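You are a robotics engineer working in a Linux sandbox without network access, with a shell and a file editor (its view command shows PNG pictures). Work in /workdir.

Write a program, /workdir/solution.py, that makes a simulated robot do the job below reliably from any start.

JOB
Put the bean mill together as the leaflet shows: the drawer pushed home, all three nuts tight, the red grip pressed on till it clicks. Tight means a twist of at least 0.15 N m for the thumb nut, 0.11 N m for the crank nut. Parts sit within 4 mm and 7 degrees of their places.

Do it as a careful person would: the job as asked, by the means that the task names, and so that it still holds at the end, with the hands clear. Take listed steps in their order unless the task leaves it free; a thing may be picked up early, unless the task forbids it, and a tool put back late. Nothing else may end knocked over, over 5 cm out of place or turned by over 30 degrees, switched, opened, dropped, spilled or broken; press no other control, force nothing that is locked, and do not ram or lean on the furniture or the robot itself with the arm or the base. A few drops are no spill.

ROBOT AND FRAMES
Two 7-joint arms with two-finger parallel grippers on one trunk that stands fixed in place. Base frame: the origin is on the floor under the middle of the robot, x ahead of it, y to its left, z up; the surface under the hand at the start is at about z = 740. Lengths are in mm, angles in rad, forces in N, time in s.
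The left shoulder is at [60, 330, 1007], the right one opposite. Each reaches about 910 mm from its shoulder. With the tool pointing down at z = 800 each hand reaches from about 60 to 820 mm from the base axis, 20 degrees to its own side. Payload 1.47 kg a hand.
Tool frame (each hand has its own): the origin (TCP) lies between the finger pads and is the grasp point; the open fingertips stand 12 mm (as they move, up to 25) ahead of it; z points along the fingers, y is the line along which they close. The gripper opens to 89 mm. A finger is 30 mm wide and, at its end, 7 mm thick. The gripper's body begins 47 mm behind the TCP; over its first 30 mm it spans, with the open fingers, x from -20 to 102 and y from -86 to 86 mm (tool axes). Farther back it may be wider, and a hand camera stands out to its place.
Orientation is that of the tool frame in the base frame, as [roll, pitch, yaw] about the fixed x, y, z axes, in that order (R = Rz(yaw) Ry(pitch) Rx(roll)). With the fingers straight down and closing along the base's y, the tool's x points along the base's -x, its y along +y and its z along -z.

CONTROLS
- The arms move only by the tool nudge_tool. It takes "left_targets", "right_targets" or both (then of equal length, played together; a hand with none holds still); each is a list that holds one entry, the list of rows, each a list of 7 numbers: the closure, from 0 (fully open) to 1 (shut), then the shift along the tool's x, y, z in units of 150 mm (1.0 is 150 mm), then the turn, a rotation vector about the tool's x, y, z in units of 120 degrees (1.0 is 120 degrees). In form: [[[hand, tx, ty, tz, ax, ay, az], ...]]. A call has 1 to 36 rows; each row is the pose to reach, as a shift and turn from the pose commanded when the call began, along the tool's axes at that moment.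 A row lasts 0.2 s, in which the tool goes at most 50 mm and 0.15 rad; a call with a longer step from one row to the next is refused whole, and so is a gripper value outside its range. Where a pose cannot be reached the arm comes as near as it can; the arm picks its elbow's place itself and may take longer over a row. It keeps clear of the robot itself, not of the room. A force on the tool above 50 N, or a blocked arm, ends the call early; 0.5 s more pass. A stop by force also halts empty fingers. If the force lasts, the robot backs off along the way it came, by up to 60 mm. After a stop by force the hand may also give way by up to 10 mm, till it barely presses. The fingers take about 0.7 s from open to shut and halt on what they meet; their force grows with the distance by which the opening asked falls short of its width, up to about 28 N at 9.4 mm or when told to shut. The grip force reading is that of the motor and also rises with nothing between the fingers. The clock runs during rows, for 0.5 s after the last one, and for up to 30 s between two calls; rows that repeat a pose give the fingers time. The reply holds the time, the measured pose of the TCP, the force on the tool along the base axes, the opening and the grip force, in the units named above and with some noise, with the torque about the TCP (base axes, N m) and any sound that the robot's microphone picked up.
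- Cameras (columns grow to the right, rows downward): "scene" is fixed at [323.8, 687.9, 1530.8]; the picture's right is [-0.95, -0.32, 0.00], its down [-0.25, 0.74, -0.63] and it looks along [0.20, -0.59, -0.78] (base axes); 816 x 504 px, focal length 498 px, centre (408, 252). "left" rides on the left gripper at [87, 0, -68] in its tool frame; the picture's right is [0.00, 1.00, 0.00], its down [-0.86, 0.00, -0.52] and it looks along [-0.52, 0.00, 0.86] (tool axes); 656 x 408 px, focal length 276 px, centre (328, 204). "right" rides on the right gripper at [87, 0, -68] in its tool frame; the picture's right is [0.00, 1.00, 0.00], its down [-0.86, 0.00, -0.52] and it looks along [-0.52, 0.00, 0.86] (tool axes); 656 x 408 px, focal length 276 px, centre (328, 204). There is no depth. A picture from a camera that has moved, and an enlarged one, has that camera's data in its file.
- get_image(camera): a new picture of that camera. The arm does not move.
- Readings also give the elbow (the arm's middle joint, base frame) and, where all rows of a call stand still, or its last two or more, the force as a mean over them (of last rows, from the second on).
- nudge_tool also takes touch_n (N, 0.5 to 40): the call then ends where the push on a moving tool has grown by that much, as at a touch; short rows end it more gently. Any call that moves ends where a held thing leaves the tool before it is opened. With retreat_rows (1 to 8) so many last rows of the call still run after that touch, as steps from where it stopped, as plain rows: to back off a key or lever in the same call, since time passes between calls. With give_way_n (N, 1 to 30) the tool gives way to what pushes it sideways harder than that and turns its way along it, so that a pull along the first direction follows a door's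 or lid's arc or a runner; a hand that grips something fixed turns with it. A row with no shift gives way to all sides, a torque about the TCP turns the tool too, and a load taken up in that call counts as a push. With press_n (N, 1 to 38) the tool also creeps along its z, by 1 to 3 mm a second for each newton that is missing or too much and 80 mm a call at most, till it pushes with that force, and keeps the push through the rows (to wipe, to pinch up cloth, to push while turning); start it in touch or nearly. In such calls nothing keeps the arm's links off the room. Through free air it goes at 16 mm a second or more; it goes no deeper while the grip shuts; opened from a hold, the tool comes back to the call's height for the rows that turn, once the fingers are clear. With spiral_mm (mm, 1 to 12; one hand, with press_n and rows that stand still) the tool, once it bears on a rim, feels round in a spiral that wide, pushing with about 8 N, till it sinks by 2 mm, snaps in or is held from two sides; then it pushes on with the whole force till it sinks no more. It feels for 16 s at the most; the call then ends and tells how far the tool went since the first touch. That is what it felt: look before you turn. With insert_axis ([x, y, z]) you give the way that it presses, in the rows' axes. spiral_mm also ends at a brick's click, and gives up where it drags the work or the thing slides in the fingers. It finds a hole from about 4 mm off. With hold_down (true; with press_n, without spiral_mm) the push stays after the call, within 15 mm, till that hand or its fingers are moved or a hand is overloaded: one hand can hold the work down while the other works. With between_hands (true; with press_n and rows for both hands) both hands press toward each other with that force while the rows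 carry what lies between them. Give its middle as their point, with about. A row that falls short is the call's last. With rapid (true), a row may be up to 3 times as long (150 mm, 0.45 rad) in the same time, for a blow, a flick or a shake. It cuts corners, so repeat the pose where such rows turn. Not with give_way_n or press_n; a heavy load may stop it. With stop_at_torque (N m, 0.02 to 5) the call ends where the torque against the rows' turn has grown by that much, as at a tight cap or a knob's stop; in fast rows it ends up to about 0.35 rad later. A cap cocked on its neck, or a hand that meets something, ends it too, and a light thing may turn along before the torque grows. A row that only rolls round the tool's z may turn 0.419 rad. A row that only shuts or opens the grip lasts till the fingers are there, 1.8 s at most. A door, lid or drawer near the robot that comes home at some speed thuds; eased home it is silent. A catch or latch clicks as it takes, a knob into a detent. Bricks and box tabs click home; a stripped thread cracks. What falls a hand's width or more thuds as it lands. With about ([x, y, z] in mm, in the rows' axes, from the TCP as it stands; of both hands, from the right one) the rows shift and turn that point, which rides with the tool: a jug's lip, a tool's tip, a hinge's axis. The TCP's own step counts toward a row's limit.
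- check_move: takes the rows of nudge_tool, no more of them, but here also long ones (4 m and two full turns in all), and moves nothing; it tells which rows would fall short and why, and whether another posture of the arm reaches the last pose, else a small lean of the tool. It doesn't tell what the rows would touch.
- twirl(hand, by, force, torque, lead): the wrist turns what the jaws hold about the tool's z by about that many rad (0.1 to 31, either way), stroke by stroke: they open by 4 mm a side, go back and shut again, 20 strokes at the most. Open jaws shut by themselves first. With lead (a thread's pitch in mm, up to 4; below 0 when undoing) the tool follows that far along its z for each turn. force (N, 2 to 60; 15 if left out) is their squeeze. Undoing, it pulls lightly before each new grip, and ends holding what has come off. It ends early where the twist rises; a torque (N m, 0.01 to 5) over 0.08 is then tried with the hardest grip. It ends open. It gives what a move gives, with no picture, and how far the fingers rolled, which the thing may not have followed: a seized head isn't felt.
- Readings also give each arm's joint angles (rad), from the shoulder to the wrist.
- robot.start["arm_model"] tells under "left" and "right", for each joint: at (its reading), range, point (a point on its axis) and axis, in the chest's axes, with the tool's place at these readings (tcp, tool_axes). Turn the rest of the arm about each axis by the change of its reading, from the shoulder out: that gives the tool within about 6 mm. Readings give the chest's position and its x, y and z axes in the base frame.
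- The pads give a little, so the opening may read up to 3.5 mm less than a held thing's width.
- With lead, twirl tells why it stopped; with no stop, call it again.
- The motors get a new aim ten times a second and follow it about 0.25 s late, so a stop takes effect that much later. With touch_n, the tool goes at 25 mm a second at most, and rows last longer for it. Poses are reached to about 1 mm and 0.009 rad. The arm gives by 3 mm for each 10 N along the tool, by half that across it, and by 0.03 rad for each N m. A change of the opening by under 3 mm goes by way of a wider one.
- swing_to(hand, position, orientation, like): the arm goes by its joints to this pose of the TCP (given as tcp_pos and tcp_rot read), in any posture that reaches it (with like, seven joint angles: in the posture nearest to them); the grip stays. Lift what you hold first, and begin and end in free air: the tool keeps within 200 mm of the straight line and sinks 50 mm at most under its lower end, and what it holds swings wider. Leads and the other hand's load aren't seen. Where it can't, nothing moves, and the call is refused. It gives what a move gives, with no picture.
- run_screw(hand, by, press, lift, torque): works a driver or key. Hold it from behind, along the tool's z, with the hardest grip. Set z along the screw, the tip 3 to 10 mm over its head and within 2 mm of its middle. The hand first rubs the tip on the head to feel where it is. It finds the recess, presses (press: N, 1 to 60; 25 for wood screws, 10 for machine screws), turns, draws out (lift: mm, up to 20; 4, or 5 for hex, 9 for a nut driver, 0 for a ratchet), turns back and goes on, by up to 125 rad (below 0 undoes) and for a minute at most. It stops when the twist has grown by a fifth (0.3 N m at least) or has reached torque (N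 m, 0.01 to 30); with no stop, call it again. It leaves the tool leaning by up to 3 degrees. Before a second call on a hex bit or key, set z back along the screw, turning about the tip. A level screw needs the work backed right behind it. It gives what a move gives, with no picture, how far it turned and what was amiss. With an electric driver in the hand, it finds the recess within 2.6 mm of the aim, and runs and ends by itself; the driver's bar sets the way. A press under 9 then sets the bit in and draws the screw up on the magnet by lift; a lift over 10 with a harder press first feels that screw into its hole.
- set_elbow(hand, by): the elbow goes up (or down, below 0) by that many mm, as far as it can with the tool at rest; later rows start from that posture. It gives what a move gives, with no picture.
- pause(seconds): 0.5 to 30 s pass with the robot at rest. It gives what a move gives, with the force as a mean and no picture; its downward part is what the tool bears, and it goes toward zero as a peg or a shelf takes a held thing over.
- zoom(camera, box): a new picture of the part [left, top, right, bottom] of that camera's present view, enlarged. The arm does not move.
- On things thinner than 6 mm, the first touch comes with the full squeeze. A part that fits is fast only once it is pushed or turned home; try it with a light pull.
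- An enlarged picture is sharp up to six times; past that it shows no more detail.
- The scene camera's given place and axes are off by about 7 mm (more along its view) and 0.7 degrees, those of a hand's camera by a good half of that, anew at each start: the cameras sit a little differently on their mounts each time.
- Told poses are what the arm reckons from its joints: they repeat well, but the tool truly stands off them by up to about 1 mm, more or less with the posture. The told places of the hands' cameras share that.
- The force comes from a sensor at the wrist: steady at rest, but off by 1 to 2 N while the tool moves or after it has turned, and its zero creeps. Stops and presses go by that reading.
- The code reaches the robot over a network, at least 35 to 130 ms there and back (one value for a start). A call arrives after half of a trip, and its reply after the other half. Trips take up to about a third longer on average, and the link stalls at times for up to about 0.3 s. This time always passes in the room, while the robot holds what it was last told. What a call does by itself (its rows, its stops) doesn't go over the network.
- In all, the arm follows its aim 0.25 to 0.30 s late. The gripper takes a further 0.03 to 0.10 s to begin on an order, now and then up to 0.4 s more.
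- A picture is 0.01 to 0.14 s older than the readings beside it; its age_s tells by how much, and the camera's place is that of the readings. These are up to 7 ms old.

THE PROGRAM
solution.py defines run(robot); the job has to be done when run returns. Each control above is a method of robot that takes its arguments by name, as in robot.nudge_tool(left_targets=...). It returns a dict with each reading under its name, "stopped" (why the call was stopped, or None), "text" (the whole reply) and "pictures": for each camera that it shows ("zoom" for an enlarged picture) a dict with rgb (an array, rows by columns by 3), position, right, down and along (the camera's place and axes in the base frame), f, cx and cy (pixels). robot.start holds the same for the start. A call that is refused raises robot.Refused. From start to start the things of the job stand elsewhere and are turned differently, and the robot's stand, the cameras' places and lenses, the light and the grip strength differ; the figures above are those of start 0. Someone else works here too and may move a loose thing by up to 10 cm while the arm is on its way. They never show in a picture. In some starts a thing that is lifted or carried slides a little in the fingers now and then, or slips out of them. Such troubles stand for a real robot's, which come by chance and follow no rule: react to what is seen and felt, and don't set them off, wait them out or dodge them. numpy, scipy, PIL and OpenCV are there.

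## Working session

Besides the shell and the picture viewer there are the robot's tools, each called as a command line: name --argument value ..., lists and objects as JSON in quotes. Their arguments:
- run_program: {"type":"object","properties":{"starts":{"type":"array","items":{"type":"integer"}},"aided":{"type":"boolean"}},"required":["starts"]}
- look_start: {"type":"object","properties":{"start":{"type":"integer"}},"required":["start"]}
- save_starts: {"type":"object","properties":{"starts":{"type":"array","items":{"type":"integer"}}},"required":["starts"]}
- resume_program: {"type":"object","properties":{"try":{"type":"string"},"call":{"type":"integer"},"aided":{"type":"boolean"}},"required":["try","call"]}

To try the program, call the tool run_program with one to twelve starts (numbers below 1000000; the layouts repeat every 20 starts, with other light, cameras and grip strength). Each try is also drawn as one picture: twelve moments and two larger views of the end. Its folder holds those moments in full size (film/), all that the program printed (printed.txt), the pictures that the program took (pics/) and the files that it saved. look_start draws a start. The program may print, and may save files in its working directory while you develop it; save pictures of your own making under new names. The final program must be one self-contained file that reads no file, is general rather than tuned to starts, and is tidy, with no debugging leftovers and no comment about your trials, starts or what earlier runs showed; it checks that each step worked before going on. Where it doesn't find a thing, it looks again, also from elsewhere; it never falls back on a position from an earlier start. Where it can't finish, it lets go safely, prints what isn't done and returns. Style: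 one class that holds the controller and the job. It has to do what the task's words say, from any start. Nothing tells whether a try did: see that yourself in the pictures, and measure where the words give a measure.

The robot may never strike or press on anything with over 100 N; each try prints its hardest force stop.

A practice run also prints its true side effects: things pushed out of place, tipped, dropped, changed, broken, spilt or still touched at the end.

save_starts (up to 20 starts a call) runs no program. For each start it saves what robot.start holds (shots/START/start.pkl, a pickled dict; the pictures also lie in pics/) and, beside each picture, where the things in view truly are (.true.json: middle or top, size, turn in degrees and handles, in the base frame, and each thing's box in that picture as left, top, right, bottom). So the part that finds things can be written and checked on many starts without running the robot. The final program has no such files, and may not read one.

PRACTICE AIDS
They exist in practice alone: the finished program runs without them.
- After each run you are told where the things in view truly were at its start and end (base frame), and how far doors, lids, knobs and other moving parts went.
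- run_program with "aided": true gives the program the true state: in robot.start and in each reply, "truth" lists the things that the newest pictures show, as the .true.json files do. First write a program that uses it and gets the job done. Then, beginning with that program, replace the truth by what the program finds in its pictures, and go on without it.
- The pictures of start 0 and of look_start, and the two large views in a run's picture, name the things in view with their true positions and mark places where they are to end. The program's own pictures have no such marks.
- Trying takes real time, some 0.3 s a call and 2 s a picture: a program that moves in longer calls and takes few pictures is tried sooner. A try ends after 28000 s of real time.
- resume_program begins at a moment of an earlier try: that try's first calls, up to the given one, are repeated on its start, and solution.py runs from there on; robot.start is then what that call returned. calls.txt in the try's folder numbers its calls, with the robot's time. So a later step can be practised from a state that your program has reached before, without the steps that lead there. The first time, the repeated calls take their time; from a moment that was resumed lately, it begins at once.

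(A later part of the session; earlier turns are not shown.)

View /tmp/a.png

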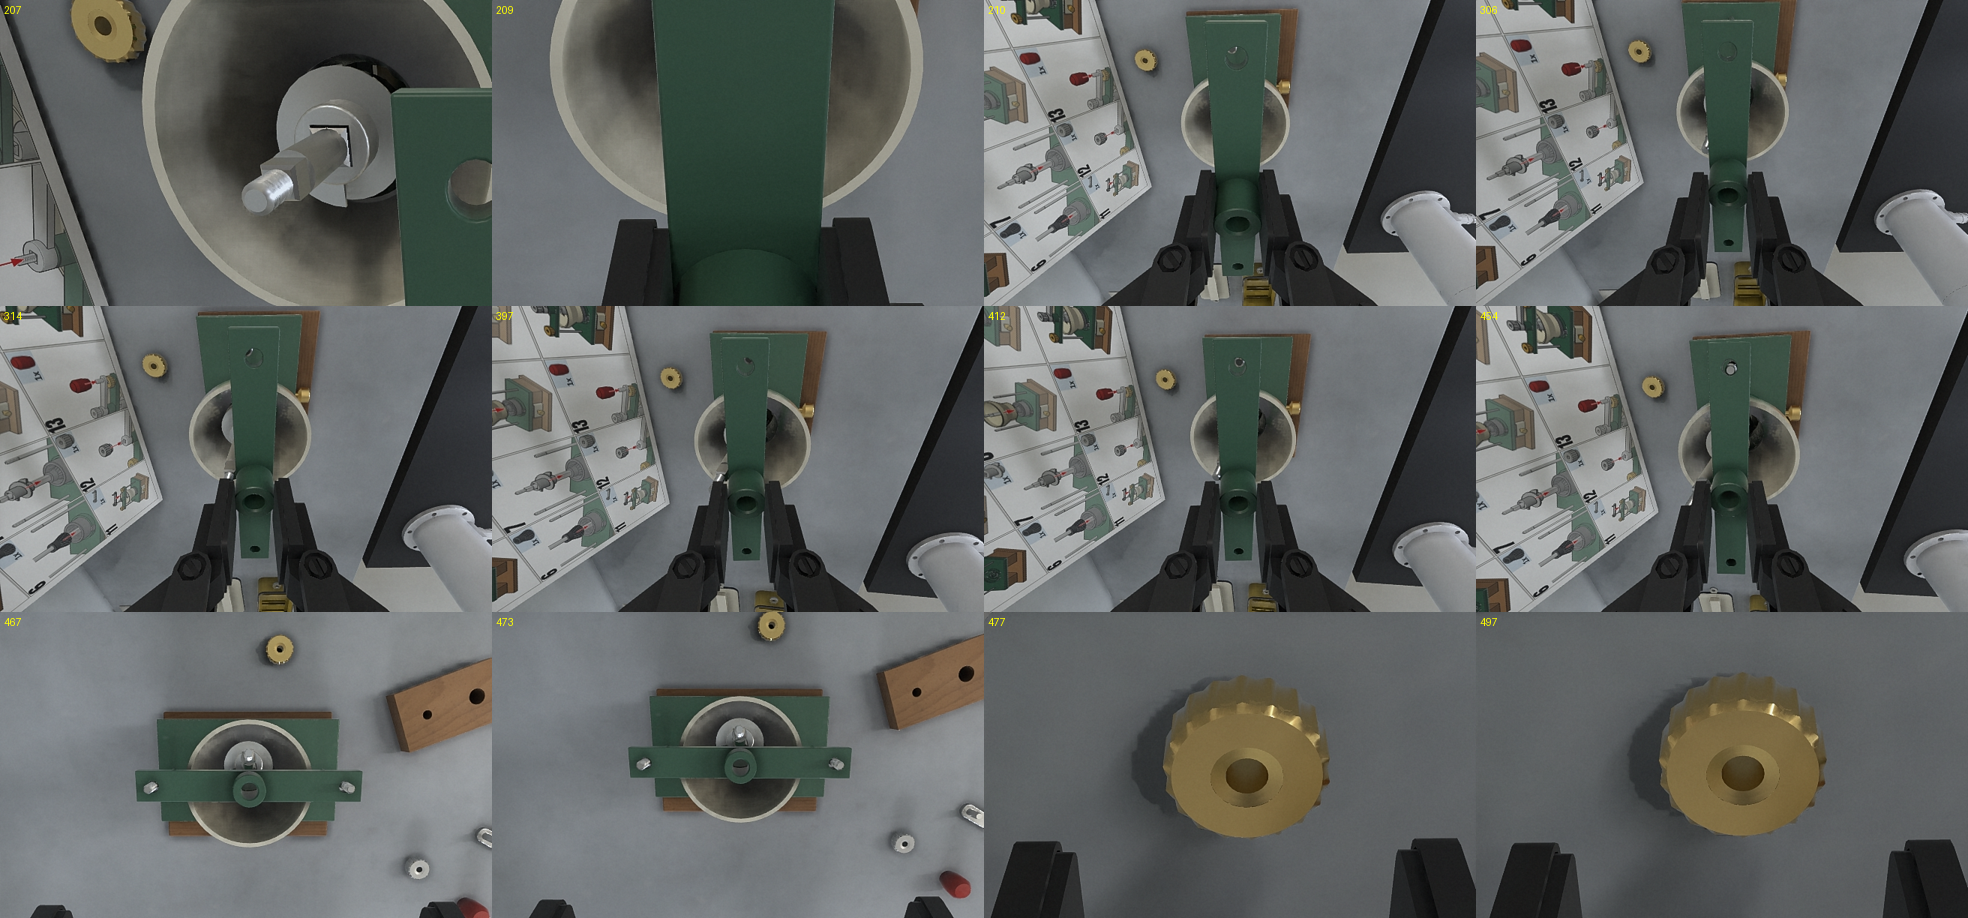

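```bash
cd /workdir; cmp solution.py final_039.py && echo same; wc solution.py; diff -r src src_039 && echo srcsame; ls
```

```text
same
  2038  13050 106559 solution.py
srcsame
__pycache__
build.sh
dev
final_031.py
final_039.py
pics
resume.sh
runs
shots
solution.py
src
src_018
src_020
src_030
src_036
src_039
start0
```

```bash
cd /workdir; wc -l src/*; cat src/h_job.py
```

```text
   263 src/a_geom.py
   273 src/b_parts.py
   281 src/c_vision.py
    48 src/d_arm.py
   251 src/e_ctl.py
   201 src/f_find.py
   285 src/g_handle.py
   432 src/h_job.py
     4 src/z_run.py
  2038 total
    # ------------------------------------------------------------------------------ the drawer

    def measure_stand(self, hand):
        """Measures the stand with the hand that is to work on it, since each arm errs in its own way."""
        stand = self.thing("stand")
        view = self.look(hand, points_of(stand))
        guesses = [stand.pose @ at(yaw=angle) for angle in np.linspace(-0.045, 0.045, 7)]
        if not self.refit(stand, [view], (3, 3, 0, 0, 0, 0.02), 8, guesses):
            raise RuntimeError("the stand is not where it was")
        return view

    def peer(self, hand, near, target):
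        """Carries the held part to where, around a tool pose, the camera sees most of some points past it."""
        part = self.held[hand]

        def open_view(pose):
            view = self.camera_at(hand, pose)
            seen = in_sight(target, view.camera[:3, 3], [body(part.shape, pose @ part.grasp)])
            seen &= in_frame(view, project(view, target))
            return seen.mean() + 2 * (self.slack(hand, [pose])[0] > 0) - 0.15 * (length((pose - near)[:2, 3]) > 100)

        back, side = unit(near[:3, 0] * (-1, -1, 0)), near[:3, 1]
        self.travel(hand, max(self.cleared(hand, [nudged(near, a * back + b * side) for a, b in PEERS]), key=open_view))

    def clear_drawer_way(self):
        """Sets aside the parts in front of the slot, and slides the stand off what must stay where it is."""
        stand, drawer = self.thing("stand"), self.thing("drawer")
        way = np.vstack([carry(at(0, y, 15), drawer.shape.cloud) for y in (-97, -60)])
        way = carry(stand.pose, np.vstack([way, surface(box(-48, 48, -138, -60, 30, 75), 5)]))
        movable = [thing for thing in self.things if thing.name not in ("leaflet", "block", "spindle")]
        fixed, own = cKDTree(self.cloud(movable)), points_of(stand)[::5]

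        def room(shift):
            return min(7, fixed.query(np.vstack([way, own]) + shift, distance_upper_bound=8)[0].min())

        shift = max([np.zeros(3), *sorted(disc(LEEWAY, 4) + stand.home - stand.pose[:3, 3], key=length)], key=room)
        taboo = np.vstack([way + shift, own + shift]) if shift.any() else way
        for part in self.standing([stand] if shift.any() else [stand, drawer]):
            if part.name in SEATS and part.name != "spindle" and cKDTree(taboo).query(points_of(part))[0].min() < 7:
                self.set_aside(part, part.pose[:2, 3], taboo)
        if length(shift) > 5 and not self.slide(stand, [nudged(stand.pose, shift)]):
            raise RuntimeError("no hand can slide the stand")

    def drawer_at(self, out, height=0.0):
        return self.thing("stand").pose @ SEATS["drawer"].pose @ at(0, -out, height)

    def put_in_drawer(self):
        hand, _ = self.fetch("drawer", [SEATS["drawer"].pose @ at(y=-90)], 80)
        stand, drawer = self.thing("stand"), self.held[hand]
        self.peer(hand, self.drawer_at(90, 60) @ inverse(drawer.grasp), carry(stand.pose, stand.shape.points))
        self.measure_stand(hand)
        self.look_at_load(hand)
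        self.travel(hand, self.drawer_at(90, 60) @ inverse(drawer.grasp))
        if self.carry_to(hand, [self.drawer_at(90, 55), self.drawer_at(90, 9)], 5, touch_n=5):
            raise RuntimeError("something lies in front of the slot")
        for height in (1.5, 1.5, 0, 3):
            self.look_at_load(hand)
            self.hover(hand, self.drawer_at(89, height))
            self.carry_to(hand, [self.drawer_at(42, height)], 3, touch_n=4)
            if length(drawer.pose[:2, 3] - self.drawer_at(42)[:2, 3]) < 12:
                break
            self.carry_to(hand, [self.drawer_at(89, height)], 5)
        else:
            raise RuntimeError("the drawer does not go into its slot")
        self.shift(hand, (0, 0, -4), 1, touch_n=3)
        self.let_go(hand, 45)
        drawer.fitted = True

    def push_drawer_home(self):
        """Pushes the knob with the edges of the fingers."""
        drawer = self.thing("drawer")
        ways = [at(0, -78, 11, yaw) @ DOWN @ at(z=-fingertip(6)) for yaw in (-PI / 2, PI / 2)]
        cost, hand, pose = self.easiest(HANDS, [drawer.pose @ way for way in ways], 6, self.cloud([drawer]))
        if cost == np.inf:
            raise RuntimeError("no hand can reach the drawer's knob")
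        way, out = inverse(drawer.pose) @ pose, length(drawer.pose[:2, 3] - self.drawer_at(0)[:2, 3])
        self.make_room_for(hand)
        self.asked[hand] = 6
        self.travel(hand, self.drawer_at(out + 9, 45) @ way)
        if self.follow(hand, [self.drawer_at(out + 9) @ way], 5, touch_n=6)["stopped"]:
            raise RuntimeError("the fingers met something in front of the drawer")
        self.follow(hand, [self.drawer_at(8) @ way], 4, touch_n=5)
        self.follow(hand, [self.drawer_at(-6) @ way], 1, touch_n=4)
        self.follow(hand, [self.drawer_at(12) @ way, self.drawer_at(12, 150) @ way, self.drawer_at(40, 170) @ way])
        self.open_to(hand, FULLY_OPEN)
        drawer.pose = self.drawer_at(0)
        views = [self.measure_stand(hand), self.look(hand, carry(drawer.pose, [(0, -50, 20)]), 40)]
        self.refit(drawer, views, (1, 1, 0, 0, 0, 0.005), 1, [self.drawer_at(out) for out in range(45)])
        if length(drawer.pose[:2, 3] - self.drawer_at(0)[:2, 3]) > 3:
            raise RuntimeError("the drawer is not home")

    # -------------------------------------------------------------------------------- stacking

    def on_course(self, name, goal, height):
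        """The pose of a part on its way down to a pose on the stand, at a height above that."""
        pose = raised(self.thing("stand").pose @ goal, height)
        if name == "grip":
            pose[:2, 3] = carry(self.thing("crank").pose, (CRANK_ARM, 0, 20))[:2]
        elif height >= SEATS[name].on_spindle:
            spindle = self.thing("spindle")
            pose[:2, 3] = carry(spindle.pose, (0, 0, min(pose[2, 3] - spindle.pose[2, 3], spindle.shape.height)))[:2]
            if SEATS[name].square:
                pose = pose @ at(yaw=wrapped(yaw_of(spindle.pose) - yaw_of(pose), PI / 2))
        return pose

    def measure_spindle(self, views):
        spindle = self.thing("spindle")
        braced = any(thing.name == "bridge" and thing.fitted for thing in self.things)
        leans = [turn(*tip / spindle.shape.height) for tip in disc(1.3 if braced else 9, 1.3)]
        if not self.refit(spindle, views, (0.5, 0.5, 0.5, 0.02, 0.02, 0.05), 1,
                          [upright(spindle.pose) @ lean for lean in leans], 0.15):
            raise RuntimeError("the spindle is not seen")
        self.refit(spindle, views, (0.3, 0.3, 0.3, 0.005, 0.005, 0.1), 0.6,
                   [spindle.pose @ at(yaw=angle) for angle in np.linspace(-PI / 4, PI / 4, 19)])

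    def aim(self, hand, goal):
        """Carries the held part over its place, and measures that place from two sides and then the part."""
        part, stand = self.held[hand], self.thing("stand")
        entry = SEATS[part.name].entry

        def mouth():
            return carry(self.on_course(part.name, goal, entry), surface(box(-22, 22, -22, 22, -30, 0), 50))

        top = self.on_course(part.name, goal, entry + 22) @ inverse(part.grasp)
        self.peer(hand, top, carry(self.on_course(part.name, goal, entry), disc(10, 3)))
        self.measure_stand(hand)
        views = [self.look(hand, mouth(), 4)]
        self.travel(hand, self.on_course(part.name, goal, entry + 22) @ inverse(part.grasp))
        views.append(self.look(hand, mouth(), 4))
        if part.name == "grip":
            self.measure_crank(views)
        elif entry > SEATS[part.name].on_spindle:
            self.measure_spindle(views)
        else:
            self.refit(stand, views, (1, 1, 0.5, 0, 0, 0.003))
        self.look_at_load(hand)

    def lower(self, hand, goal):
        """Lowers the held part by touch. Where it catches, it is lifted a little and tried a little off."""
        part = self.held[hand]
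        way = SEATS[part.name]
        start, end, drift = way.entry + 3.5, way.drop or -4, np.zeros(3)

        def height():
            return part.pose[2, 3] - self.on_course(part.name, goal, 0)[2, 3]

        feelers = [feeler for feeler in FEELERS if way.lever or not feeler[2]]
        for _ in range(len(feelers)):
            ahead, aside, twist = feelers[0]
            tool = self.tool(hand)
            shift = drift + unit(tool[:3, 0] * (1, 1, 0)) * ahead + tool[:3, 1] * aside
            spin = (0, 0, twist and twist / way.lever)
            levels = [start]
            while levels[-1] > end:
                wary = min(abs(levels[-1] - level) for level in (way.entry, way.on_spindle, 0)) < 5
                levels.append(max(end, levels[-1] - (1.2 if wary else 3)))
            course = [nudged(self.on_course(part.name, goal, level), shift, spin) for level in levels]
            self.hover(hand, course[0])
            free = self.force(hand)
            self.carry_to(hand, course[1:], 4, touch_n=4)
            push = (self.force(hand) - free) * (1, 1, 0)
            if height() >= way.caught and way.spiral:
                self.play(hand, [self.tool(hand)] * 3, press_n=4, spiral_mm=way.spiral,
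                          insert_axis=(-tool[2, :3]).tolist())
            if height() < way.caught:
                return
            self.shift(hand, (0, 0, 5), 3)
            if self.look_at_load(hand):
                drift = np.zeros(3)
            elif length(push) > 1.8:
                drift = drift + 0.9 * unit(push)
            else:
                feelers.pop(0)
            start = max(height(), way.caught)
        raise RuntimeError(f"the {part.name} does not go down to its place")

    def measure_height(self, hand, part, pose):
        """Measures how high above a pose a part sits; tells whether it is seen there."""
        part.pose = pose
        view, guesses = self.look(hand, points_of(part), 12), [raised(pose, z) for z in range(-2, 30)]
        least = 0.4 if part.name == "hopper" else 0.15
        return self.refit(part, [view], (0.4, 0.4, 2, 0, 0, 0.03), part.shape.radius / 22, guesses, least)

    def part_at(self, name, pose):
        """The part of a name that is known to sit at a pose on the stand, if there is one."""
        for part in self.standing():
            x, y, z = part.pose[:3, 3] - carry(self.thing("stand").pose, pose[:3, 3])
            if part.name == name and np.hypot(x, y) < 7 and -10 < z < 3.5 and lean_of(part.pose) < 0.15:
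                return part
        return None

    def put_on(self, name, pose):
        """Puts a part on the mill from above, and gives it."""
        way = SEATS[name]
        if way.square:
            pose = pose @ at(yaw=yaw_of(self.thing("spindle").pose) - yaw_of(self.thing("stand").pose))
        step = PI / 2 if way.square else SHAPES[name].symmetry or PI / 12
        goals = [pose @ at(0, 0, way.drop, angle) for angle in np.arange(0, 2 * PI - 0.01, step)]
        hand, goal = self.fetch(name, goals, way.entry - way.drop + 35)
        part, goal = self.held[hand], raised(goal, -way.drop)
        self.aim(hand, goal)
        self.clicked = False
        self.lower(hand, goal)
        if name == "grip":
            self.press_grip(hand)
        self.let_go(hand, way.entry - way.drop + 25)
        part.pose = place = self.on_course(name, goal, 0)
        if not (name == "grip" and self.clicked or self.measure_height(hand, part, place)):
            self.forget(part)
            raise RuntimeError(f"the {name} is not seen in its place")
        if part.pose[2, 3] > place[2, 3] + 3.5:
            raise RuntimeError(f"the {name} sits too high")
        return part

    def stack(self, name, side=0.0):
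        """Sees to it that a part sits on the mill, and gives it."""
        pose = at(yaw=side) @ SEATS[name].pose
        part = self.part_at(name, pose) or self.put_on(name, pose)
        part.fitted = True
        if name == "bridge":
            spindle = self.thing("spindle")
            spindle.pose = upright(spindle.pose)
        return part

    # -------------------------------------------------------------------------------- the nuts

    def twirl_grasp(self, nut, hands):
        way = HOLDS[nut.name]
        return self.easiest(hands, upright(nut.pose) @ grasps(way, 0), way.opening, self.cloud([nut]))

    def reach_for_nut(self, nut, hands):
        """Puts the open fingers of one of some hands round a nut on its thread, and gives that hand."""
        cost, hand, pose = self.twirl_grasp(nut, hands)
        if cost == np.inf:
            raise RuntimeError(f"no hand can turn the {nut.name}")
        grasp = inverse(upright(nut.pose)) @ pose
        if len(hands) > 1:
            self.make_room_for(hand)
        self.asked[hand] = HOLDS[nut.name].opening
        self.travel(hand, raised(pose, 45))
        self.measure_stand(hand)
        self.refit(nut, [self.look(hand, points_of(nut))], (2, 2, 0, 0, 0, 0), 3)
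        goal = upright(nut.pose) @ grasp
        if self.follow(hand, [raised(goal, 20), goal], 5, touch_n=6)["stopped"]:
            raise RuntimeError(f"the fingers met something on the way to the {nut.name}")
        self.settle(hand, goal, (0, 0, 20))
        return hand

    def twirl(self, hand, angle, torque):
        """Turns what is between the fingers by an angle at most; tells whether it took a torque."""
        while angle > 0.1:
            reply = self.call("twirl", hand=hand, by=min(angle, 30), lead=1, torque=torque)
            self.asked[hand] = self.width(hand)
            if "torque" in (reply["stopped"] or ""):
                return True
            angle -= max(reply["fingers rolled"], 0.5)
        return False

    def turns_left(self, nut):
        return THREAD + (nut.pose - self.thing("stand").pose @ SEATS[nut.name].pose)[2, 3]

    def leave_nut(self, hand, nut, side):
        """Lifts the hand off a nut, and checks from two opposite sides that the nut is down its thread."""
        top, views = self.thing("stand").pose @ at(yaw=side) @ SEATS[nut.name].pose, []
        nut.pose = raised(top, -THREAD)
        self.shift(hand, (0, 0, 45), 15)
        for roll in np.copysign(1.4, self.state[f"{hand}_joint angles"][6]) * np.array([1, -1]):
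            angle = np.clip((roll - self.state[f"{hand}_joint angles"][6]) * self.arms[hand].sense, -3, 3)
            self.play(hand, [self.tool(hand) @ at(yaw=angle * min(k / 10, 1)) for k in range(1, 13)])
            views.append(self.look(hand, points_of(nut), 14))
        if not self.refit(nut, views, (2, 2, 2, 0, 0, 0), 3, [raised(top, z) for z in range(-9, 4)], 0.15):
            self.forget(nut)
            raise RuntimeError(f"the {nut.name} is not seen on its thread")
        if self.turns_left(nut) > 3.5:
            raise RuntimeError(f"the {nut.name} has not gone down its thread")

    def turn_nut(self, nut, side, angle):
        hand = self.reach_for_nut(nut, HANDS)
        self.twirl(hand, angle, 1.6 * TIGHT[nut.name])
        self.leave_nut(hand, nut, side)

    def run_down_thumb_nut(self, side):
        """Stops just short of the bridge, which would tip if one nut alone bore on it."""
        nut = self.stack("thumb nut", side)
        turns = self.turns_left(nut)
        self.turn_nut(nut, side, 2 * PI * ((turns if turns < 3.5 else THREAD) - 0.5))

    def tighten(self, name, side, hands=HANDS):
        """Aims well above the twist that counts as tight. If the fingers slip before that, a lesser one must hold."""
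        nut = self.stack(name, side)
        hand = self.reach_for_nut(nut, hands)
        tight = any(self.twirl(hand, 2 * PI * turns, 1.6 * TIGHT[name]) or self.twirl(hand, 1, margin * TIGHT[name])
                    for turns, margin in ((max(self.turns_left(nut), 0) + 2, 1.25), (3, 1.15), (3, 1.05)))
        self.leave_nut(hand, nut, side)
        if not tight:
            raise RuntimeError(f"the {name} does not get tight")

    def measure_crank(self, views, turns=np.linspace(-0.06, 0.06, 7)):
        crank = self.thing("crank")
        guesses = [crank.pose @ at(yaw=angle) for angle in turns]
        if not self.refit(crank, views, (1, 1, 0.5, 0, 0, 0.03), 2, guesses, 0.15):
            raise RuntimeError("the crank is not seen")

    def tighten_crank_nut(self):
        """The crank turns with its nut, so the other hand's shut fingers stand in its way."""
        nut, stand = self.stack("crank nut"), self.thing("stand")
        cloud = np.vstack([self.cloud(), carry(stand.pose @ at(z=188), SWEEP)])
        stops = [stand.pose @ at(yaw=side) @ at(70, 0, 178, yaw) @ DOWN @ turn(y=tilt) @ at(z=-20)
                 for side in np.arange(12) * PI / 6 for lean in (0.9, 1.2) for slant in (-0.6, 0, 0.6)
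                 for yaw, tilt in ((slant, lean), (slant + PI, -lean))]
        options = []
        for hand, helper in (HANDS, HANDS[::-1]):
            away = unit(self.arms[helper].points[0] - self.arms[hand].points[0])
            cost, _, stop = self.easiest([helper], [stop for stop in stops if stop[:3, 2] @ away < -0.45], 4, cloud)
            options.append((cost + self.twirl_grasp(nut, [hand])[0], hand, helper, stop))
        cost, hand, helper, stop = min(options, key=lambda option: option[0])
        if cost == np.inf:
            raise RuntimeError("the crank can't be held while its nut is turned")
        self.make_room_for(helper)
        self.asked[helper] = 4
        self.travel(helper, stop)
        self.tighten("crank nut", 0, [hand])
        self.rest(hand)
        self.follow(helper, [self.tool(helper) @ at(z=-30), raised(self.tool(helper) @ at(z=-30), 70)], 15)
        self.rest(helper)

    def find_crank(self):
        """Sees which way the crank points on the stand."""
        crank = self.thing("crank")
        _, hand, pose = self.twirl_grasp(self.stack("crank nut"), HANDS)
        self.make_room_for(hand)
        self.asked[hand] = FULLY_OPEN
        self.travel(hand, raised(pose, 60))
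        self.measure_stand(hand)
        crank.pose = upright(crank.pose)
        self.measure_crank([self.look(hand, carry(crank.pose, arc(90, 10)))], np.arange(0, 2 * PI, 0.015))
        return wrapped(yaw_of(crank.pose) - yaw_of(self.thing("stand").pose))

    # -------------------------------------------------------------------------------- the grip

    def press_grip(self, hand):
        """Presses till the grip has clicked; where no click is heard, a light pull tells whether it is fast."""
        for force in (6, 12, 20, 28):
            self.play(hand, [self.tool(hand)] * 10, press_n=force)
            if self.clicked:
                return
        self.play(hand, [self.tool(hand)] * 10, press_n=1)
        fast = self.shift(hand, (0, 0, 5), 0.5, touch_n=3)["stopped"]
        self.shift(hand, (0, 0, -8), 1, touch_n=5)
        if not fast and not self.clicked:
            raise RuntimeError("the grip does not click on")

    def put_on_grip(self):
        """Turns the crank by its nut till it lies along the bridge, as in the leaflet, and puts the grip on."""
        side = self.find_crank()
        for _ in range(6):
            if abs(side) > 0.07:
                self.turn_nut(self.stack("crank nut"), 0, side % (2 * PI))
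                side = self.find_crank()
        self.put_on("grip", at(yaw=side) @ SEATS["grip"].pose).fitted = True

    # --------------------------------------------------------------------------------- the job

    def steps(self):
        stacked = ("bush", "ring burr", "spindle", "cone burr", "auger", "hopper", "bridge")
        return [
            ("unfold the arms", self.unfold),
            ("find the parts", self.take_stock),
            ("clear the drawer's way", self.clear_drawer_way),
            ("put in the drawer", self.put_in_drawer),
            ("push the drawer home", self.push_drawer_home),
            *((f"put on the {name}", self.stack, name) for name in stacked),
            ("put on the first thumb nut", self.stack, "thumb nut", PI),
            ("put on the second thumb nut", self.stack, "thumb nut", 0),
            ("run the first thumb nut down", self.run_down_thumb_nut, PI),
            ("tighten the second thumb nut", self.tighten, "thumb nut", 0),
            ("tighten the first thumb nut", self.tighten, "thumb nut", PI),
            ("put on the crank", self.stack, "crank"),
            ("put on the crank nut", self.stack, "crank nut"),
            ("tighten the crank nut", self.tighten_crank_nut),
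            ("press on the grip", self.put_on_grip),
        ]

    def free_hands(self):
        for hand in sorted(HANDS, key=lambda side: -self.tool(side)[2, 3]):
            if not self.held[hand] and self.asked[hand] == 0:
                self.open_to(hand, min(self.width(hand) + 10, FULLY_OPEN), 2)
            if self.tool(hand)[2, 3] < self.table + 300:
                self.follow(hand, self.cleared(hand, [raised(self.tool(hand), 10)], 8), 10)

    def recover(self):
        """Gets the hands free after a mishap, and sees what has changed where it happened."""
        hand = max(HANDS, key=lambda side: length(self.tool(side)[:3, 3] - self.rest_pose(side)[:3, 3]))
        place = self.tool(hand)[:2, 3]
        self.free_hands()
        load = self.held[hand]
        if load and load.name != "spindle":
            self.set_aside(load, load.home[:2])
        if not self.held[hand]:
            self.look_around(place)

    def persist(self, action, *arguments):
        """Tries a step several times; tells whether it worked."""
        for attempt in range(6):
            try:
                if attempt:
                    self.recover()
                action(*arguments)
                return True
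            except Exception as trouble:
                print(f"Trouble: {trouble}.")
        return False

    def put_loads_aside(self):
        self.free_hands()
        for load in filter(None, list(self.held.values())):
            self.set_aside(load, load.pose[:2, 3])

    def withdraw(self):
        for hand in HANDS:
            if self.held[hand]:
                self.lay_down(hand)
        for hand in sorted(HANDS, key=lambda side: -self.tool(side)[2, 3]):
            self.rest(hand)

    def assemble(self):
        steps = self.steps()
        while steps and self.persist(*steps[0][1:]):
            steps.pop(0)
        self.persist(self.put_loads_aside)
        self.persist(self.withdraw)
        print("Not done: " + "; ".join(step[0] for step in steps) if steps else "The bean mill is assembled.")
```

```bash
cd /workdir; cat src/f_find.py src/g_handle.py
```

```text
    # --------------------------------------------------------------------------------- finding

    def visit(self, hand, x, y, tilt):
        """Takes a hand's camera high above a place."""
        pose = at(x, y, self.table + 345, PI) @ DOWN @ turn(y=tilt)
        self.make_room_for(hand)
        self.asked[hand] = 0 if self.held[hand] else FULLY_OPEN
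        self.travel(hand, nudged(pose, (x - (pose @ self.told_mount[hand])[0, 3], 0, 0)))

    def survey(self, offset):
        """Pictures of the whole table, from stations moved to the side by an offset."""
        views = []
        for number, (hand, y) in enumerate(LANES):
            for x, tilt, stretch in ROWS[::(-1) ** number]:
                self.visit(hand, x, y + offset, tilt)
                for side in (-1, 1):
                    corners = [(a, y + offset + side * b, self.table + 10) for a in stretch for b in (-50, 330)]
                    views.append(self.look(hand, corners, 0))
        return views

    def views_of(self, point, margin):
        """Pictures of what lies around a point, from three sides."""
        hand, x, views = HANDS[int(point[1] < 0)], np.clip(point[0] + 40, 420, 640), []
        tilt = np.clip(0.42 + np.arctan2(point[0] - x, self.table + 420 - point[2]), 0.1, 0.6)
        for y in sorted(np.clip(point[1], -330, 330) + (-110, 0, 110), reverse=self.tool(hand)[1, 3] > point[1]):
            self.visit(hand, x, y, tilt)
            views.append(self.look(hand, [point], margin))
        return views

    def missing(self):
        names = list(INVENTORY)
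        for thing in self.things:
            names.remove(thing.name)
        return names

    def add(self, name, pose):
        last = self.last_seen.get(name, pose)
        thing = SimpleNamespace(name=name, shape=SHAPES[name], pose=last, home=pose[:3, 3], fitted=False)
        self.things.insert(0, thing)
        self.relocate(thing, pose)
        return thing

    def relocate(self, thing, pose):
        """Notes a thing's new pose. The fitted parts go with the stand, and the spindle goes with its block."""
        for other in self.standing():
            stuck_in = other.name == "spindle" and length((other.pose - thing.pose)[:3, 3]) < 15
            if thing.name == "stand" and other.fitted or thing.name == "block" and stuck_in:
                other.pose = pose @ inverse(thing.pose) @ other.pose
        thing.pose = pose

    def forget(self, thing):
        self.last_seen[thing.name] = thing.pose
        self.things = [other for other in self.things if other is not thing]

    def stands(self, pose):
        return lean_of(pose) < 0.08 and abs(pose[2, 3] - self.table) < 5

    def grounded(self, name, pose):
        """A measured pose, put right on the table if it is close to that."""
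        gap = carry(pose, SHAPES[name].cloud)[:, 2].min() - self.table
        if abs(gap) > 4 or name == "spindle" and lean_of(pose) < TUMBLED:
            return pose
        if lean_of(pose) < 0.04 + 3 / SHAPES[name].radius:
            return at(*carry(pose, (0, 0, SHAPES[name].height / 2))[:2], self.table, yaw_of(pose))
        return raised(pose, -gap)

    def spots(self, step, ledges):
        """A grid of places on the free table and, if asked, on the ledges above it."""
        grid = np.mgrid[150:1000:step, -500:600:step, self.table:self.table + 1].reshape(3, -1).T
        grid = grid[cKDTree(self.cloud()[:, :2]).query(grid[:, :2], distance_upper_bound=9)[0] > 8]
        return np.vstack([grid] + [carry(thing.pose, np.unique(surface(ledge, step), axis=0))
                                   for thing in self.things for ledge in LEDGES.get(thing.name, ()) if ledges])

    def mask(self, things, views):
        """Wipes known things out of some views. Of those on which a part may lie, only the edges go."""
        for thing in things:
            for view in views:
                blank(thing, view, not (thing.fitted or thing.name in LEDGES or thing.name == "spindle"))

    def recognise(self, views):
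        """Finds the things as they are laid out, upright on the table, the most striking first."""
        for name in self.missing():
            form = SHAPES[name]
            if name == "spindle":
                holes = [raised(thing.pose, 4) for thing in self.things if thing.name == "block"]
                score, pose = (1, holes[0]) if holes else (0, None)
            else:
                score, pose = sightings(form, views, self.spots(1.7 * form.blur, False), form.blur)[0]
            if score > 0.25:
                self.mask([self.add(name, pose)], views)

    def distrust(self, name, pose):
        """What a sighting loses because the thing has been reached for in vain at that place."""
        return 0.08 * (length(self.missed[name] - carry(pose, SHAPES[name].middle)) < 15).sum()

    def clues(self, name, views, spots, count):
        """Poses in which a lost thing may rest on some spots, or below where it was last seen; the best first."""
        form, last = SHAPES[name], self.last_seen.get(name)
        attitudes = (UPRIGHT, SIDES[name], DOWN) if name in SIDES else (UPRIGHT,)
        found = [entry for attitude in ((SIDES[name],) if name == "spindle" else attitudes)
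                 for entry in sightings(form, views, spots, form.blur, attitude, count)]
        above = [raised(thing.pose, 4) for thing in self.things if (name, thing.name) == ("spindle", "block")]
        for pose in above + [last] * (last is not None):
            falls = [raised(pose, -depth) for depth in np.arange(-3, pose[2, 3] - self.table + 3, 3)]
            pose = search(form, falls or [pose], disc(8, 1), views, form.blur / 2)
            found.append((merit(form, pose, views, form.blur / 2) + 0.08, pose))
        found = [(score - self.distrust(name, pose) - (last is not None and length((pose - last)[:2, 3]) / 1200), pose)
                 for score, pose in found if score > 0.1]
        return [pose for _, pose in sorted(found, key=lambda entry: -entry[0])]

    def examine(self, name, guess):
        """Score and pose of a thing near a guess, from a closer look."""
        form = SHAPES[name]
        middle, base = carry(guess, form.middle), carry(guess, form.cloud)[:, 2].min()
        views = self.views_of(middle, form.radius + 25)
        for view in views:
            view.covers.append(body(form, guess))
        self.mask(self.standing(), views)
        guesses = self.clues(name, views, disc(16, 1.7 * form.blur) + (*middle[:2], base), 1)
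        guesses = [pose for pose in guesses if length(carry(pose, form.middle) - middle) < 50][:7]
        score, pose = best_of([pin_down(form, pose, views, self.table) for pose in (guess, *guesses)])
        last = self.last_seen.get(name)
        fell_straight = last is not None and lean_of(pose) < 0.15 and length((pose - last)[:2, 3]) < 10
        return score + 0.09 * fell_straight - self.distrust(name, pose), pose

    def find_lost(self, views):
        """Looks for the missing things in some views, however they may lie, and examines what might be them."""
        self.mask(self.standing(), views)
        for name in self.missing():
            form, tried, found = SHAPES[name], [], [(0, None)]
            for guess in self.clues(name, views, self.spots(1.7 * form.blur, True), 6):
                middle = carry(guess, form.middle)
                if len(tried) < 4 and best_of(found)[0] < 0.35 and all(length(middle - other) > 15 for other in tried):
                    tried.append(middle)
                    found.append(self.examine(name, guess))
            score, pose = best_of(found)
            if score > 0.28:
                self.mask([self.add(name, self.grounded(name, pose))], views)

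    def take_stock(self):
        """Calibrates the cameras, finds the things, and notes how far the table is known to be there and free."""
        for hand, y in LANES[::-2]:
            for x, tilt, least in ((560, 0.55, 0.55), (420, 0.1, 0.5), (480, 0.35, 0.35)):
                self.visit(hand, x, y, tilt)
                if self.calibrate(hand, least):
                    break
            else:
                raise RuntimeError(f"the {hand} camera could not be calibrated")
        self.things = []
        self.recognise(self.survey(0))
        for offset in (-60, 60):
            if self.missing():
                self.find_lost(self.survey(offset))
        self.thing("stand")
        points = np.vstack([points_of(thing) for thing in self.things])
        self.ground = ConvexHull(points[points[:, 2] < self.table + 3, :2]).equations
        far, left = points[:, :2].max(0)
        walls = (box(far + 20, far + 20, -700, 700, 0, 400), box(200, far, left + 60, left + 260, 55, 55))
        self.fence = np.vstack([surface(wall, 14) for wall in walls]) + (0, 0, self.table)

    def thing(self, name, fitted=None):
        """A thing by its name, if asked a fitted or a loose one. One that is lost is looked for."""
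        for offset in (30, -60, None):
            for thing in self.things:
                if thing.name == name and fitted in (None, thing.fitted):
                    return thing
            if offset is not None:
                self.find_lost(self.survey(offset))
        raise RuntimeError(f"no {name} is to be found")

    def look_around(self, place):
        """Checks the loose things around a place, and finds those again that have moved."""
        views = self.views_of((*place, self.table + 10), 160)
        for thing in self.standing():
            held_fast = thing.fitted or thing.name in ("leaflet", "spindle") and lean_of(thing.pose) < TUMBLED
            if not held_fast and length(thing.pose[:2, 3] - place) < 140:
                shown = sum(len(edges[0]) for _, edges in sighted(thing.shape, thing.pose, views))
                if not self.refit(thing, views, (3, 3, 0, 0, 0, 0.05), 6, least=0.28):
                    if shown > len(thing.shape.points) / 2:
                        self.forget(thing)
        for view in views:
            del view.covers[1:]
        self.find_lost(views)

    def refit(self, thing, views, freedom, radius=0.0, guesses=None, least=0.22, margin=0.015):
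        """Measures a thing anew and tells whether it is there.

        It is taken to be close to its old pose, unless it is seen better by a margin at one of some guesses,
        each shifted by up to a radius.
        """
        form = thing.shape
        poses = [fit(form, thing.pose, views, freedom, 1.0)]
        if radius or guesses:
            guess = search(form, guesses or [thing.pose], disc(radius, 0.6), views, 0.5)
            poses.append(fit(form, guess, views, freedom, 0.8))
        scores = [agreement(form, pose, views) - margin * number for number, pose in enumerate(poses)]
        if max(scores) < least:
            return False
        self.relocate(thing, poses[np.argmax(scores)])
        return True

    # -------------------------------------------------------------------------------- planning

    def effort(self, hand, poses, opening, cloud, rise, slant=1.05):
        """How awkward it is to come down on each of an array of tool poses; infinite where it can't be done."""
        costs = np.full(poses.shape[:-2], np.inf)
        steep = (poses[..., 2, 2] < -np.cos(slant)) & (np.abs(poses[..., 2, 1]) < 0.8)
        if not steep.any():
            return costs
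        _, first, back = np.unique(poses[steep].round(2) + 0, axis=0, return_index=True, return_inverse=True)
        distinct = poses[steep][first]
        joints, slack = postures(self.arms[hand], np.concatenate([distinct, raised(distinct, rise)]))
        slack, (bend, roll) = slack.reshape(2, -1).min(0), joints[:len(distinct), 5:].T
        across = -np.sign(self.arms[hand].points[0, 1]) * distinct[:, 1, 3]
        cost = 3 * np.clip(0.3 - np.minimum(slack, bend), 0, 0.5) + 0.15 * np.abs(roll) + np.maximum(across, 0) / 300
        for number, pose in enumerate(distinct):
            possible = slack[number] > 0 and across[number] < 260 and hand_bottom(pose, opening) > self.table
            gap = hand_gap(pose, opening, cloud) if possible else 0
            cost[number] += 12 / gap + 6 * abs(pose[2, 1]) if gap > 3 else np.inf
        costs[steep] = cost[back.ravel()]
        return costs

    def easiest(self, hands, poses, opening, cloud):
        """The cost, the hand and the pose for the least awkward of some tool poses."""
        costs = np.array([self.effort(hand, np.array(poses), opening, cloud, 60, 1.25) for hand in hands])
        hand, number = np.unravel_index(costs.argmin(), costs.shape)
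        return costs.min(), hands[hand], poses[number]

    def holder(self, part):
        return next((hand for hand in HANDS if self.held[hand] is part), None)

    def choices(self, part, spare_holds):
        """The ways to grip a part: an extra cost, the hold and its grasps."""
        if self.holder(part):
            yield 0, part.hold, inverse(part.grasp)[None]
            return
        for number, way in enumerate([HOLDS[part.name], *spare_holds]):
            for tilt in (0, 0.25, -0.25, 0.4, 0.55, -0.55):
                yield max(4 * tilt, -6 * tilt) + 3 * number, way, grasps(way, tilt)
        if lean_of(part.pose) > (2.3 if part.name == "crank" else TUMBLED):
            way = hold(WAISTS[part.name][0], None)
            for extra, inset, depth in ((0, 0, 8), (1.5, 10, 6), (4, 13, 3)):
                options = level_roll(part.pose) @ turning_grasps(part.name, inset, depth)
                yield extra, way, options[[hand_gap(grasp, way.opening, part.shape.cloud) > 3 for grasp in options]]
        height = part.shape.cloud[length(part.shape.cloud[:, :2]) < 50, 2].max()
        if lean_of(part.pose) > TUMBLED and height < 60:
            yield 5, hold(height, None), level_roll(part.pose) @ endwise_grasps(height)

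    def plan(self, part, goals, rise, spare_holds):
        """The easiest way to take a part to one of some poses, or None: its cost, hand, hold, grasp and goal."""
        threaded = part.name in ("cone burr", "auger") and goals[0][2, 3] > self.table + 60
        cloud, best = self.cloud([part, self.thing("spindle")] if threaded else [part]), None
        for extra, way, options in self.choices(part, spare_holds):
            for hand in [self.holder(part)] if self.holder(part) else HANDS:
                if best and best.cost < extra + 0.6:
                    continue
                taking = np.full(len(options), float(extra))
                if not self.holder(part):
                    taking += self.effort(hand, part.pose @ options, way.opening, cloud, 70)
                usable = options[np.isfinite(taking)]
                cost = self.effort(hand, np.array(goals)[:, None] @ usable, way.width + 9, cloud, rise)
                cost += taking[np.isfinite(taking)]
                if cost.min(initial=np.inf) < (best.cost if best else np.inf):
                    goal, grasp = np.unravel_index(cost.argmin(), cost.shape)
                    best = SimpleNamespace(cost=cost.min(), hand=hand, hold=way, grasp=usable[grasp], goal=goals[goal])
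        return best

    def room_for(self, thing, pose, others):
        """How far a thing at a pose is from a tree of level points, up to 40 mm; 0 if it might be off the table."""
        points = carry(pose, thing.shape.cloud[::len(thing.shape.cloud) // 80 + 1])[:, :2]
        on_table = (points @ self.ground[:, :2].T + self.ground[:, 2]).max() < 0
        return min(others.query(points, distance_upper_bound=40)[0].min(), 40) if on_table else 0

    def free_places(self, part, attitudes, near, taboo):
        """Groups of poses in which a part can rest clear of all else and of some taboo points, the best first."""
        others = cKDTree(np.vstack([self.cloud([part]), taboo])[:, :2])
        level = self.table + (11 if lean_of(part.pose) > TUMBLED else 0)
        attitudes, places = [resting(part.shape, attitude) for attitude in attitudes], []
        for x, y, _ in disc(400, 20) + (*near, 0):
            poses = at(x, y, level) @ attitudes
            rooms = np.array([self.room_for(part, pose, others) for pose in poses])
            if rooms.max() > 12:
                places.append((np.hypot(x - near[0], y - near[1]) - 5 * rooms.max(), poses[rooms > 0.8 * rooms.max()]))
        places = [poses for _, poses in sorted(places, key=lambda entry: entry[0])]
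        return [np.vstack(group) for group in (places[:4], places[4:40:4], places[40:400:30]) if group]

    def can_raise(self, part, lying, cloud):
        """Whether a hand can come at a lying part from the side of its top, to stand it up."""
        spot = at(*carry(lying, part.shape.middle), np.arctan2(lying[1, 2], lying[0, 2])) @ turn(y=0.75)
        poses = [spot @ at(yaw=side) @ DOWN @ at(z=-25) for side in (0, PI)]
        return self.easiest(HANDS, poses, WAISTS[part.name][0] + 14, cloud)[0] < 3

    def resting_places(self, part, near, taboo):
        """Groups of poses in which to put a part down, as nearly upright as a quarter turn can bring it.

        One that has tumbled may else go on its side, or as it is, to a place where it is easier to get at.
        """
        turns, lean = np.array([at(yaw=angle) for angle in np.arange(8) * PI / 4]), lean_of(part.pose)
        if part.name == "spindle":
            if self.holder(part):
                yield raised(self.thing("block").pose, 4) @ turns
        elif part.name in BARS and lean > BARS[part.name]:
            tipped = part.pose @ turn(x=-np.copysign(0.8, part.pose[2, 1]))
            yield from self.free_places(part, turns @ tipped, near, taboo)
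        elif lean < 2:
            for angle in sorted({min(lean, 1.5), min(lean, 1.25)}, reverse=True):
                righted = nudged(part.pose, 0, unit(np.cross(part.pose[:3, 2], (0, 0, 1))) * angle)
                yield from self.free_places(part, turns @ righted, near, taboo)
        if lean > TUMBLED:
            side = turn(y=lean - 1.5) if lean > 2.5 else SIDES[part.name]
            sides = np.vstack([heading @ side @ turns for heading in turns[::2]]) @ inverse(level_roll(part.pose))
            cloud, taboo = self.cloud([part]), np.vstack([taboo, points_of(part)])
            for group in self.free_places(part, turns @ part.pose if part.name in BARS else sides, near, taboo):
                yield [pose for pose in group if self.can_raise(part, pose, cloud)]
            yield from self.free_places(part, turns @ part.pose, near, taboo)

    # -------------------------------------------------------------------------------- handling

    def measure_part(self, hand, part):
        form = part.shape
        if abs(part.pose[2, 2]) < 0.97 or part.name in ("stand", "block", "drawer", "bridge", "crank"):
            turns = np.linspace(-0.08, 0.08, 7)
        else:
            turns = yaws(form, 1.5)
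        view, guesses = self.look(hand, points_of(part), 12), [nudged(part.pose, 0, (0, 0, yaw)) for yaw in turns]
        if not self.refit(part, [view], (3, 3, 0, 0, 0, 0.1), 7, guesses, margin=-0.005):
            self.missed[part.name] = np.vstack([self.missed[part.name], carry(part.pose, form.middle)])
            self.forget(part)
            raise RuntimeError(f"the {part.name} is not where it was")

    def close_on(self, part, plan, clear):
        hand, way, goal = plan.hand, plan.hold, part.pose @ plan.grasp
        self.follow(hand, [drawn_back(goal, clear)])
        touched = self.follow(hand, [drawn_back(goal, 0.5)], 5, touch_n=6)["stopped"]
        if touched and self.tool(hand)[2, 3] > goal[2, 3] + 2.5:
            raise RuntimeError(f"the fingers met something on the way to the {part.name}")
        if way.spot and way.spot[2] < FLAT:
            self.shift(hand, (0, 0, -5), 0.5, touch_n=3)
        self.open_to(hand, 0, 2)
        if abs(self.width(hand) + 1 - way.width) > way.leeway:
            raise RuntimeError(f"the fingers did not close on the {part.name}")
        part.grasp = inverse(self.tool(hand)) @ part.pose
        part.grasp[1, 3] = inverse(plan.grasp)[1, 3]
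        part.hold, self.held[hand] = way, part

    def take_hold(self, part, goals, rise, spare_holds=()):
        """Grips a part so that it can go to one of some poses; gives the plan, or None if there is no way to."""
        for _ in range(3):
            plan = self.plan(part, goals, rise, spare_holds)
            if plan is None or self.holder(part):
                return plan
            planned = part.pose @ plan.grasp
            clear = points_of(part)[:, 2].max() - hand_bottom(planned, plan.hold.opening) + 6
            self.make_room_for(plan.hand)
            self.asked[plan.hand] = plan.hold.opening
            self.travel(plan.hand, drawn_back(planned, clear + 25))
            self.measure_part(plan.hand, part)
            if length(difference(planned, part.pose @ plan.grasp)[1]) < 0.3:
                self.close_on(part, plan, clear)
                return plan
        raise RuntimeError(f"it is not clear how the {part.name} is turned")

    def pick_up(self, part, goals, rise, spare_holds=()):
        """Like take_hold, and lifts the part."""
        lifted, plan = self.holder(part), self.take_hold(part, goals, rise, spare_holds)
        if plan is None or lifted:
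            return plan
        hand, tool = plan.hand, self.tool(plan.hand)
        if self.follow(hand, self.cleared(hand, [raised(tool, 30)], 8), 8, touch_n=14)["stopped"]:
            self.follow(hand, [tool], 3, touch_n=20)
            self.let_go(hand, 10)
            raise RuntimeError(f"the {part.name} is stuck")
        return plan

    def look_at_load(self, hand):
        """Checks how the held part sits in the fingers; tells whether it has slid."""
        part, tool = self.held[hand], self.tool(hand)
        view = self.look(hand, points_of(part), 12)
        score, pose = in_fingers(part.shape, part.pose, view, tool)
        if score < 0.18:
            raise RuntimeError(f"the {part.name} is not seen in the fingers")
        same = fit(part.shape, part.pose, [view], (0.5, 0.5, 0, 0, 0, 0), 1.0, view.camera)
        slid = agreement(part.shape, same, [view], 0.3) < score - 0.06
        part.pose = pose if slid else same
        part.grasp = inverse(tool) @ part.pose
        return slid

    def let_go(self, hand, rise):
        part, self.held[hand] = self.held[hand], None
        self.open_to(hand, max(part.hold.width, self.width(hand)) + 9, 2)
        self.follow(hand, [drawn_back(self.tool(hand), rise)], 15)

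    def lay_down(self, hand):
        """Lowers the held part just as it is onto whatever is below it, and lets go."""
        part = self.held[hand]
        self.shift(hand, (0, 0, self.table - self.tool(hand)[2, 3]), 3, touch_n=4)
        self.let_go(hand, 60)
        self.forget(part)

    def carry_to(self, hand, poses, step=40.0, **options):
        """Moves the held part through poses; tells whether it met something."""
        grasp = inverse(self.held[hand].grasp)
        return bool(self.follow(hand, [pose @ grasp for pose in poses], step, **options)["stopped"])

    def hover(self, hand, pose):
        """Brings the held part exactly to a pose."""
        grasp = self.held[hand].grasp
        self.carry_to(hand, [pose], 12)
        self.settle(hand, pose @ inverse(grasp), grasp[:3, 3])

    def set_aside(self, part, near, taboo=np.empty((0, 3)), tries=3):
        """Puts a part on a free place of the table, upright if it can; tells whether there is a way to."""
        sure, spare_holds = self.stands(part.pose), SPARE_HOLDS.get(part.name, ())
        groups = (goals for goals in self.resting_places(part, near, taboo) if len(goals))
        plan = next(filter(None, (self.pick_up(part, goals, 60, spare_holds) for goals in groups)), None)
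        if plan is None:
            return False
        hand, goal = plan.hand, plan.goal
        if not self.arch_to(hand, raised(goal, 30) @ inverse(part.grasp)):
            if self.room_for(part, part.pose, cKDTree(self.cloud()[:, :2])) > 3:
                self.lay_down(hand)
            raise RuntimeError(f"the {hand} arm ran out of range with the {part.name}")
        try:
            self.look_at_load(hand)
        except RuntimeError:
            if not self.held[hand]:
                raise
            sure = False
        self.hover(hand, raised(goal, 25))
        if self.carry_to(hand, [raised(goal, 8)], 4, touch_n=5):
            if tries > 1:
                self.shift(hand, (0, 0, 30), 8)
                return self.set_aside(part, near, np.vstack([taboo, points_of(part)]), tries - 1)
        else:
            self.carry_to(hand, [raised(goal, -18)], 1.5, touch_n=4)
        self.let_go(hand, part.shape.height + 20)
        if sure and self.stands(part.pose):
            part.pose = goal
        else:
            self.forget(part)
            self.look_around(goal[:2, 3])
        return True

    def slide(self, thing, goals):
        """Slides the stand or the block over the table to one of some poses; tells whether there is a way to."""
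        before, plan = thing.pose, self.take_hold(thing, goals, 60)
        if plan is None:
            return False
        self.shift(plan.hand, (plan.goal[:3, 3] - thing.pose[:3, 3]) * (1, 1, 0), 3)
        self.let_go(plan.hand, thing.shape.height - plan.hold.spot[2] + 20)
        thing.pose, after = before, thing.pose
        self.relocate(thing, at(*after[:2, 3], before[2, 3], yaw_of(after)))
        return True

    def thin_out(self, part):
        """Moves the nearest thing that hems a part in; tells whether there is one that can be moved."""
        own = cKDTree(points_of(part)[:, :2])
        gaps = [(own.query(points_of(thing)[:, :2])[0].min(), thing) for thing in self.standing([part])]
        for gap, thing in sorted((entry for entry in gaps if entry[0] < 70), key=lambda entry: entry[0]):
            if thing.name == "block" or thing.name == "stand" and not self.part_at("spindle", SEATS["spindle"].pose):
                riders = [other for other in self.things if other.name == "spindle" or other.fitted]
                others = cKDTree(self.cloud([thing, part, *riders])[:, :2])
                goals = [at(*thing.home + shift, yaw_of(thing.pose)) for shift in disc(LEEWAY, 6)]
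                goals = [goal for goal in goals if self.room_for(thing, goal, own) > gap + 5
                         and self.room_for(thing, goal, others) > 6 and length((goal - thing.pose)[:2, 3]) > 10]
                if goals and self.slide(thing, sorted(goals, key=lambda goal: -length((goal - part.pose)[:2, 3]))[:3]):
                    return True
            elif thing.name in SEATS and thing.name != "spindle" and not thing.fitted:
                if self.set_aside(thing, thing.pose[:2, 3], disc(70 + part.shape.radius, 10) + points_of(part).mean(0)):
                    return True
        return False

    def fetch(self, name, goals, rise):
        """Takes up a loose part so that it can go to one of some poses on the stand; gives the hand and that pose."""
        awkward = np.empty((0, 3))
        for _ in range(7):
            part, stand = self.thing(name, False), self.thing("stand").pose
            if name == "spindle" or self.holder(part) or self.stands(part.pose):
                plan = self.pick_up(part, [stand @ goal for goal in goals], rise)
                if plan:
                    return plan.hand, inverse(stand) @ plan.goal
                awkward = np.vstack([awkward, points_of(part)])
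            if not (self.set_aside(part, BETWEEN_HANDS, awkward) or self.thin_out(part)):
                break
        raise RuntimeError(f"no hand can take the {name} to its place")
```

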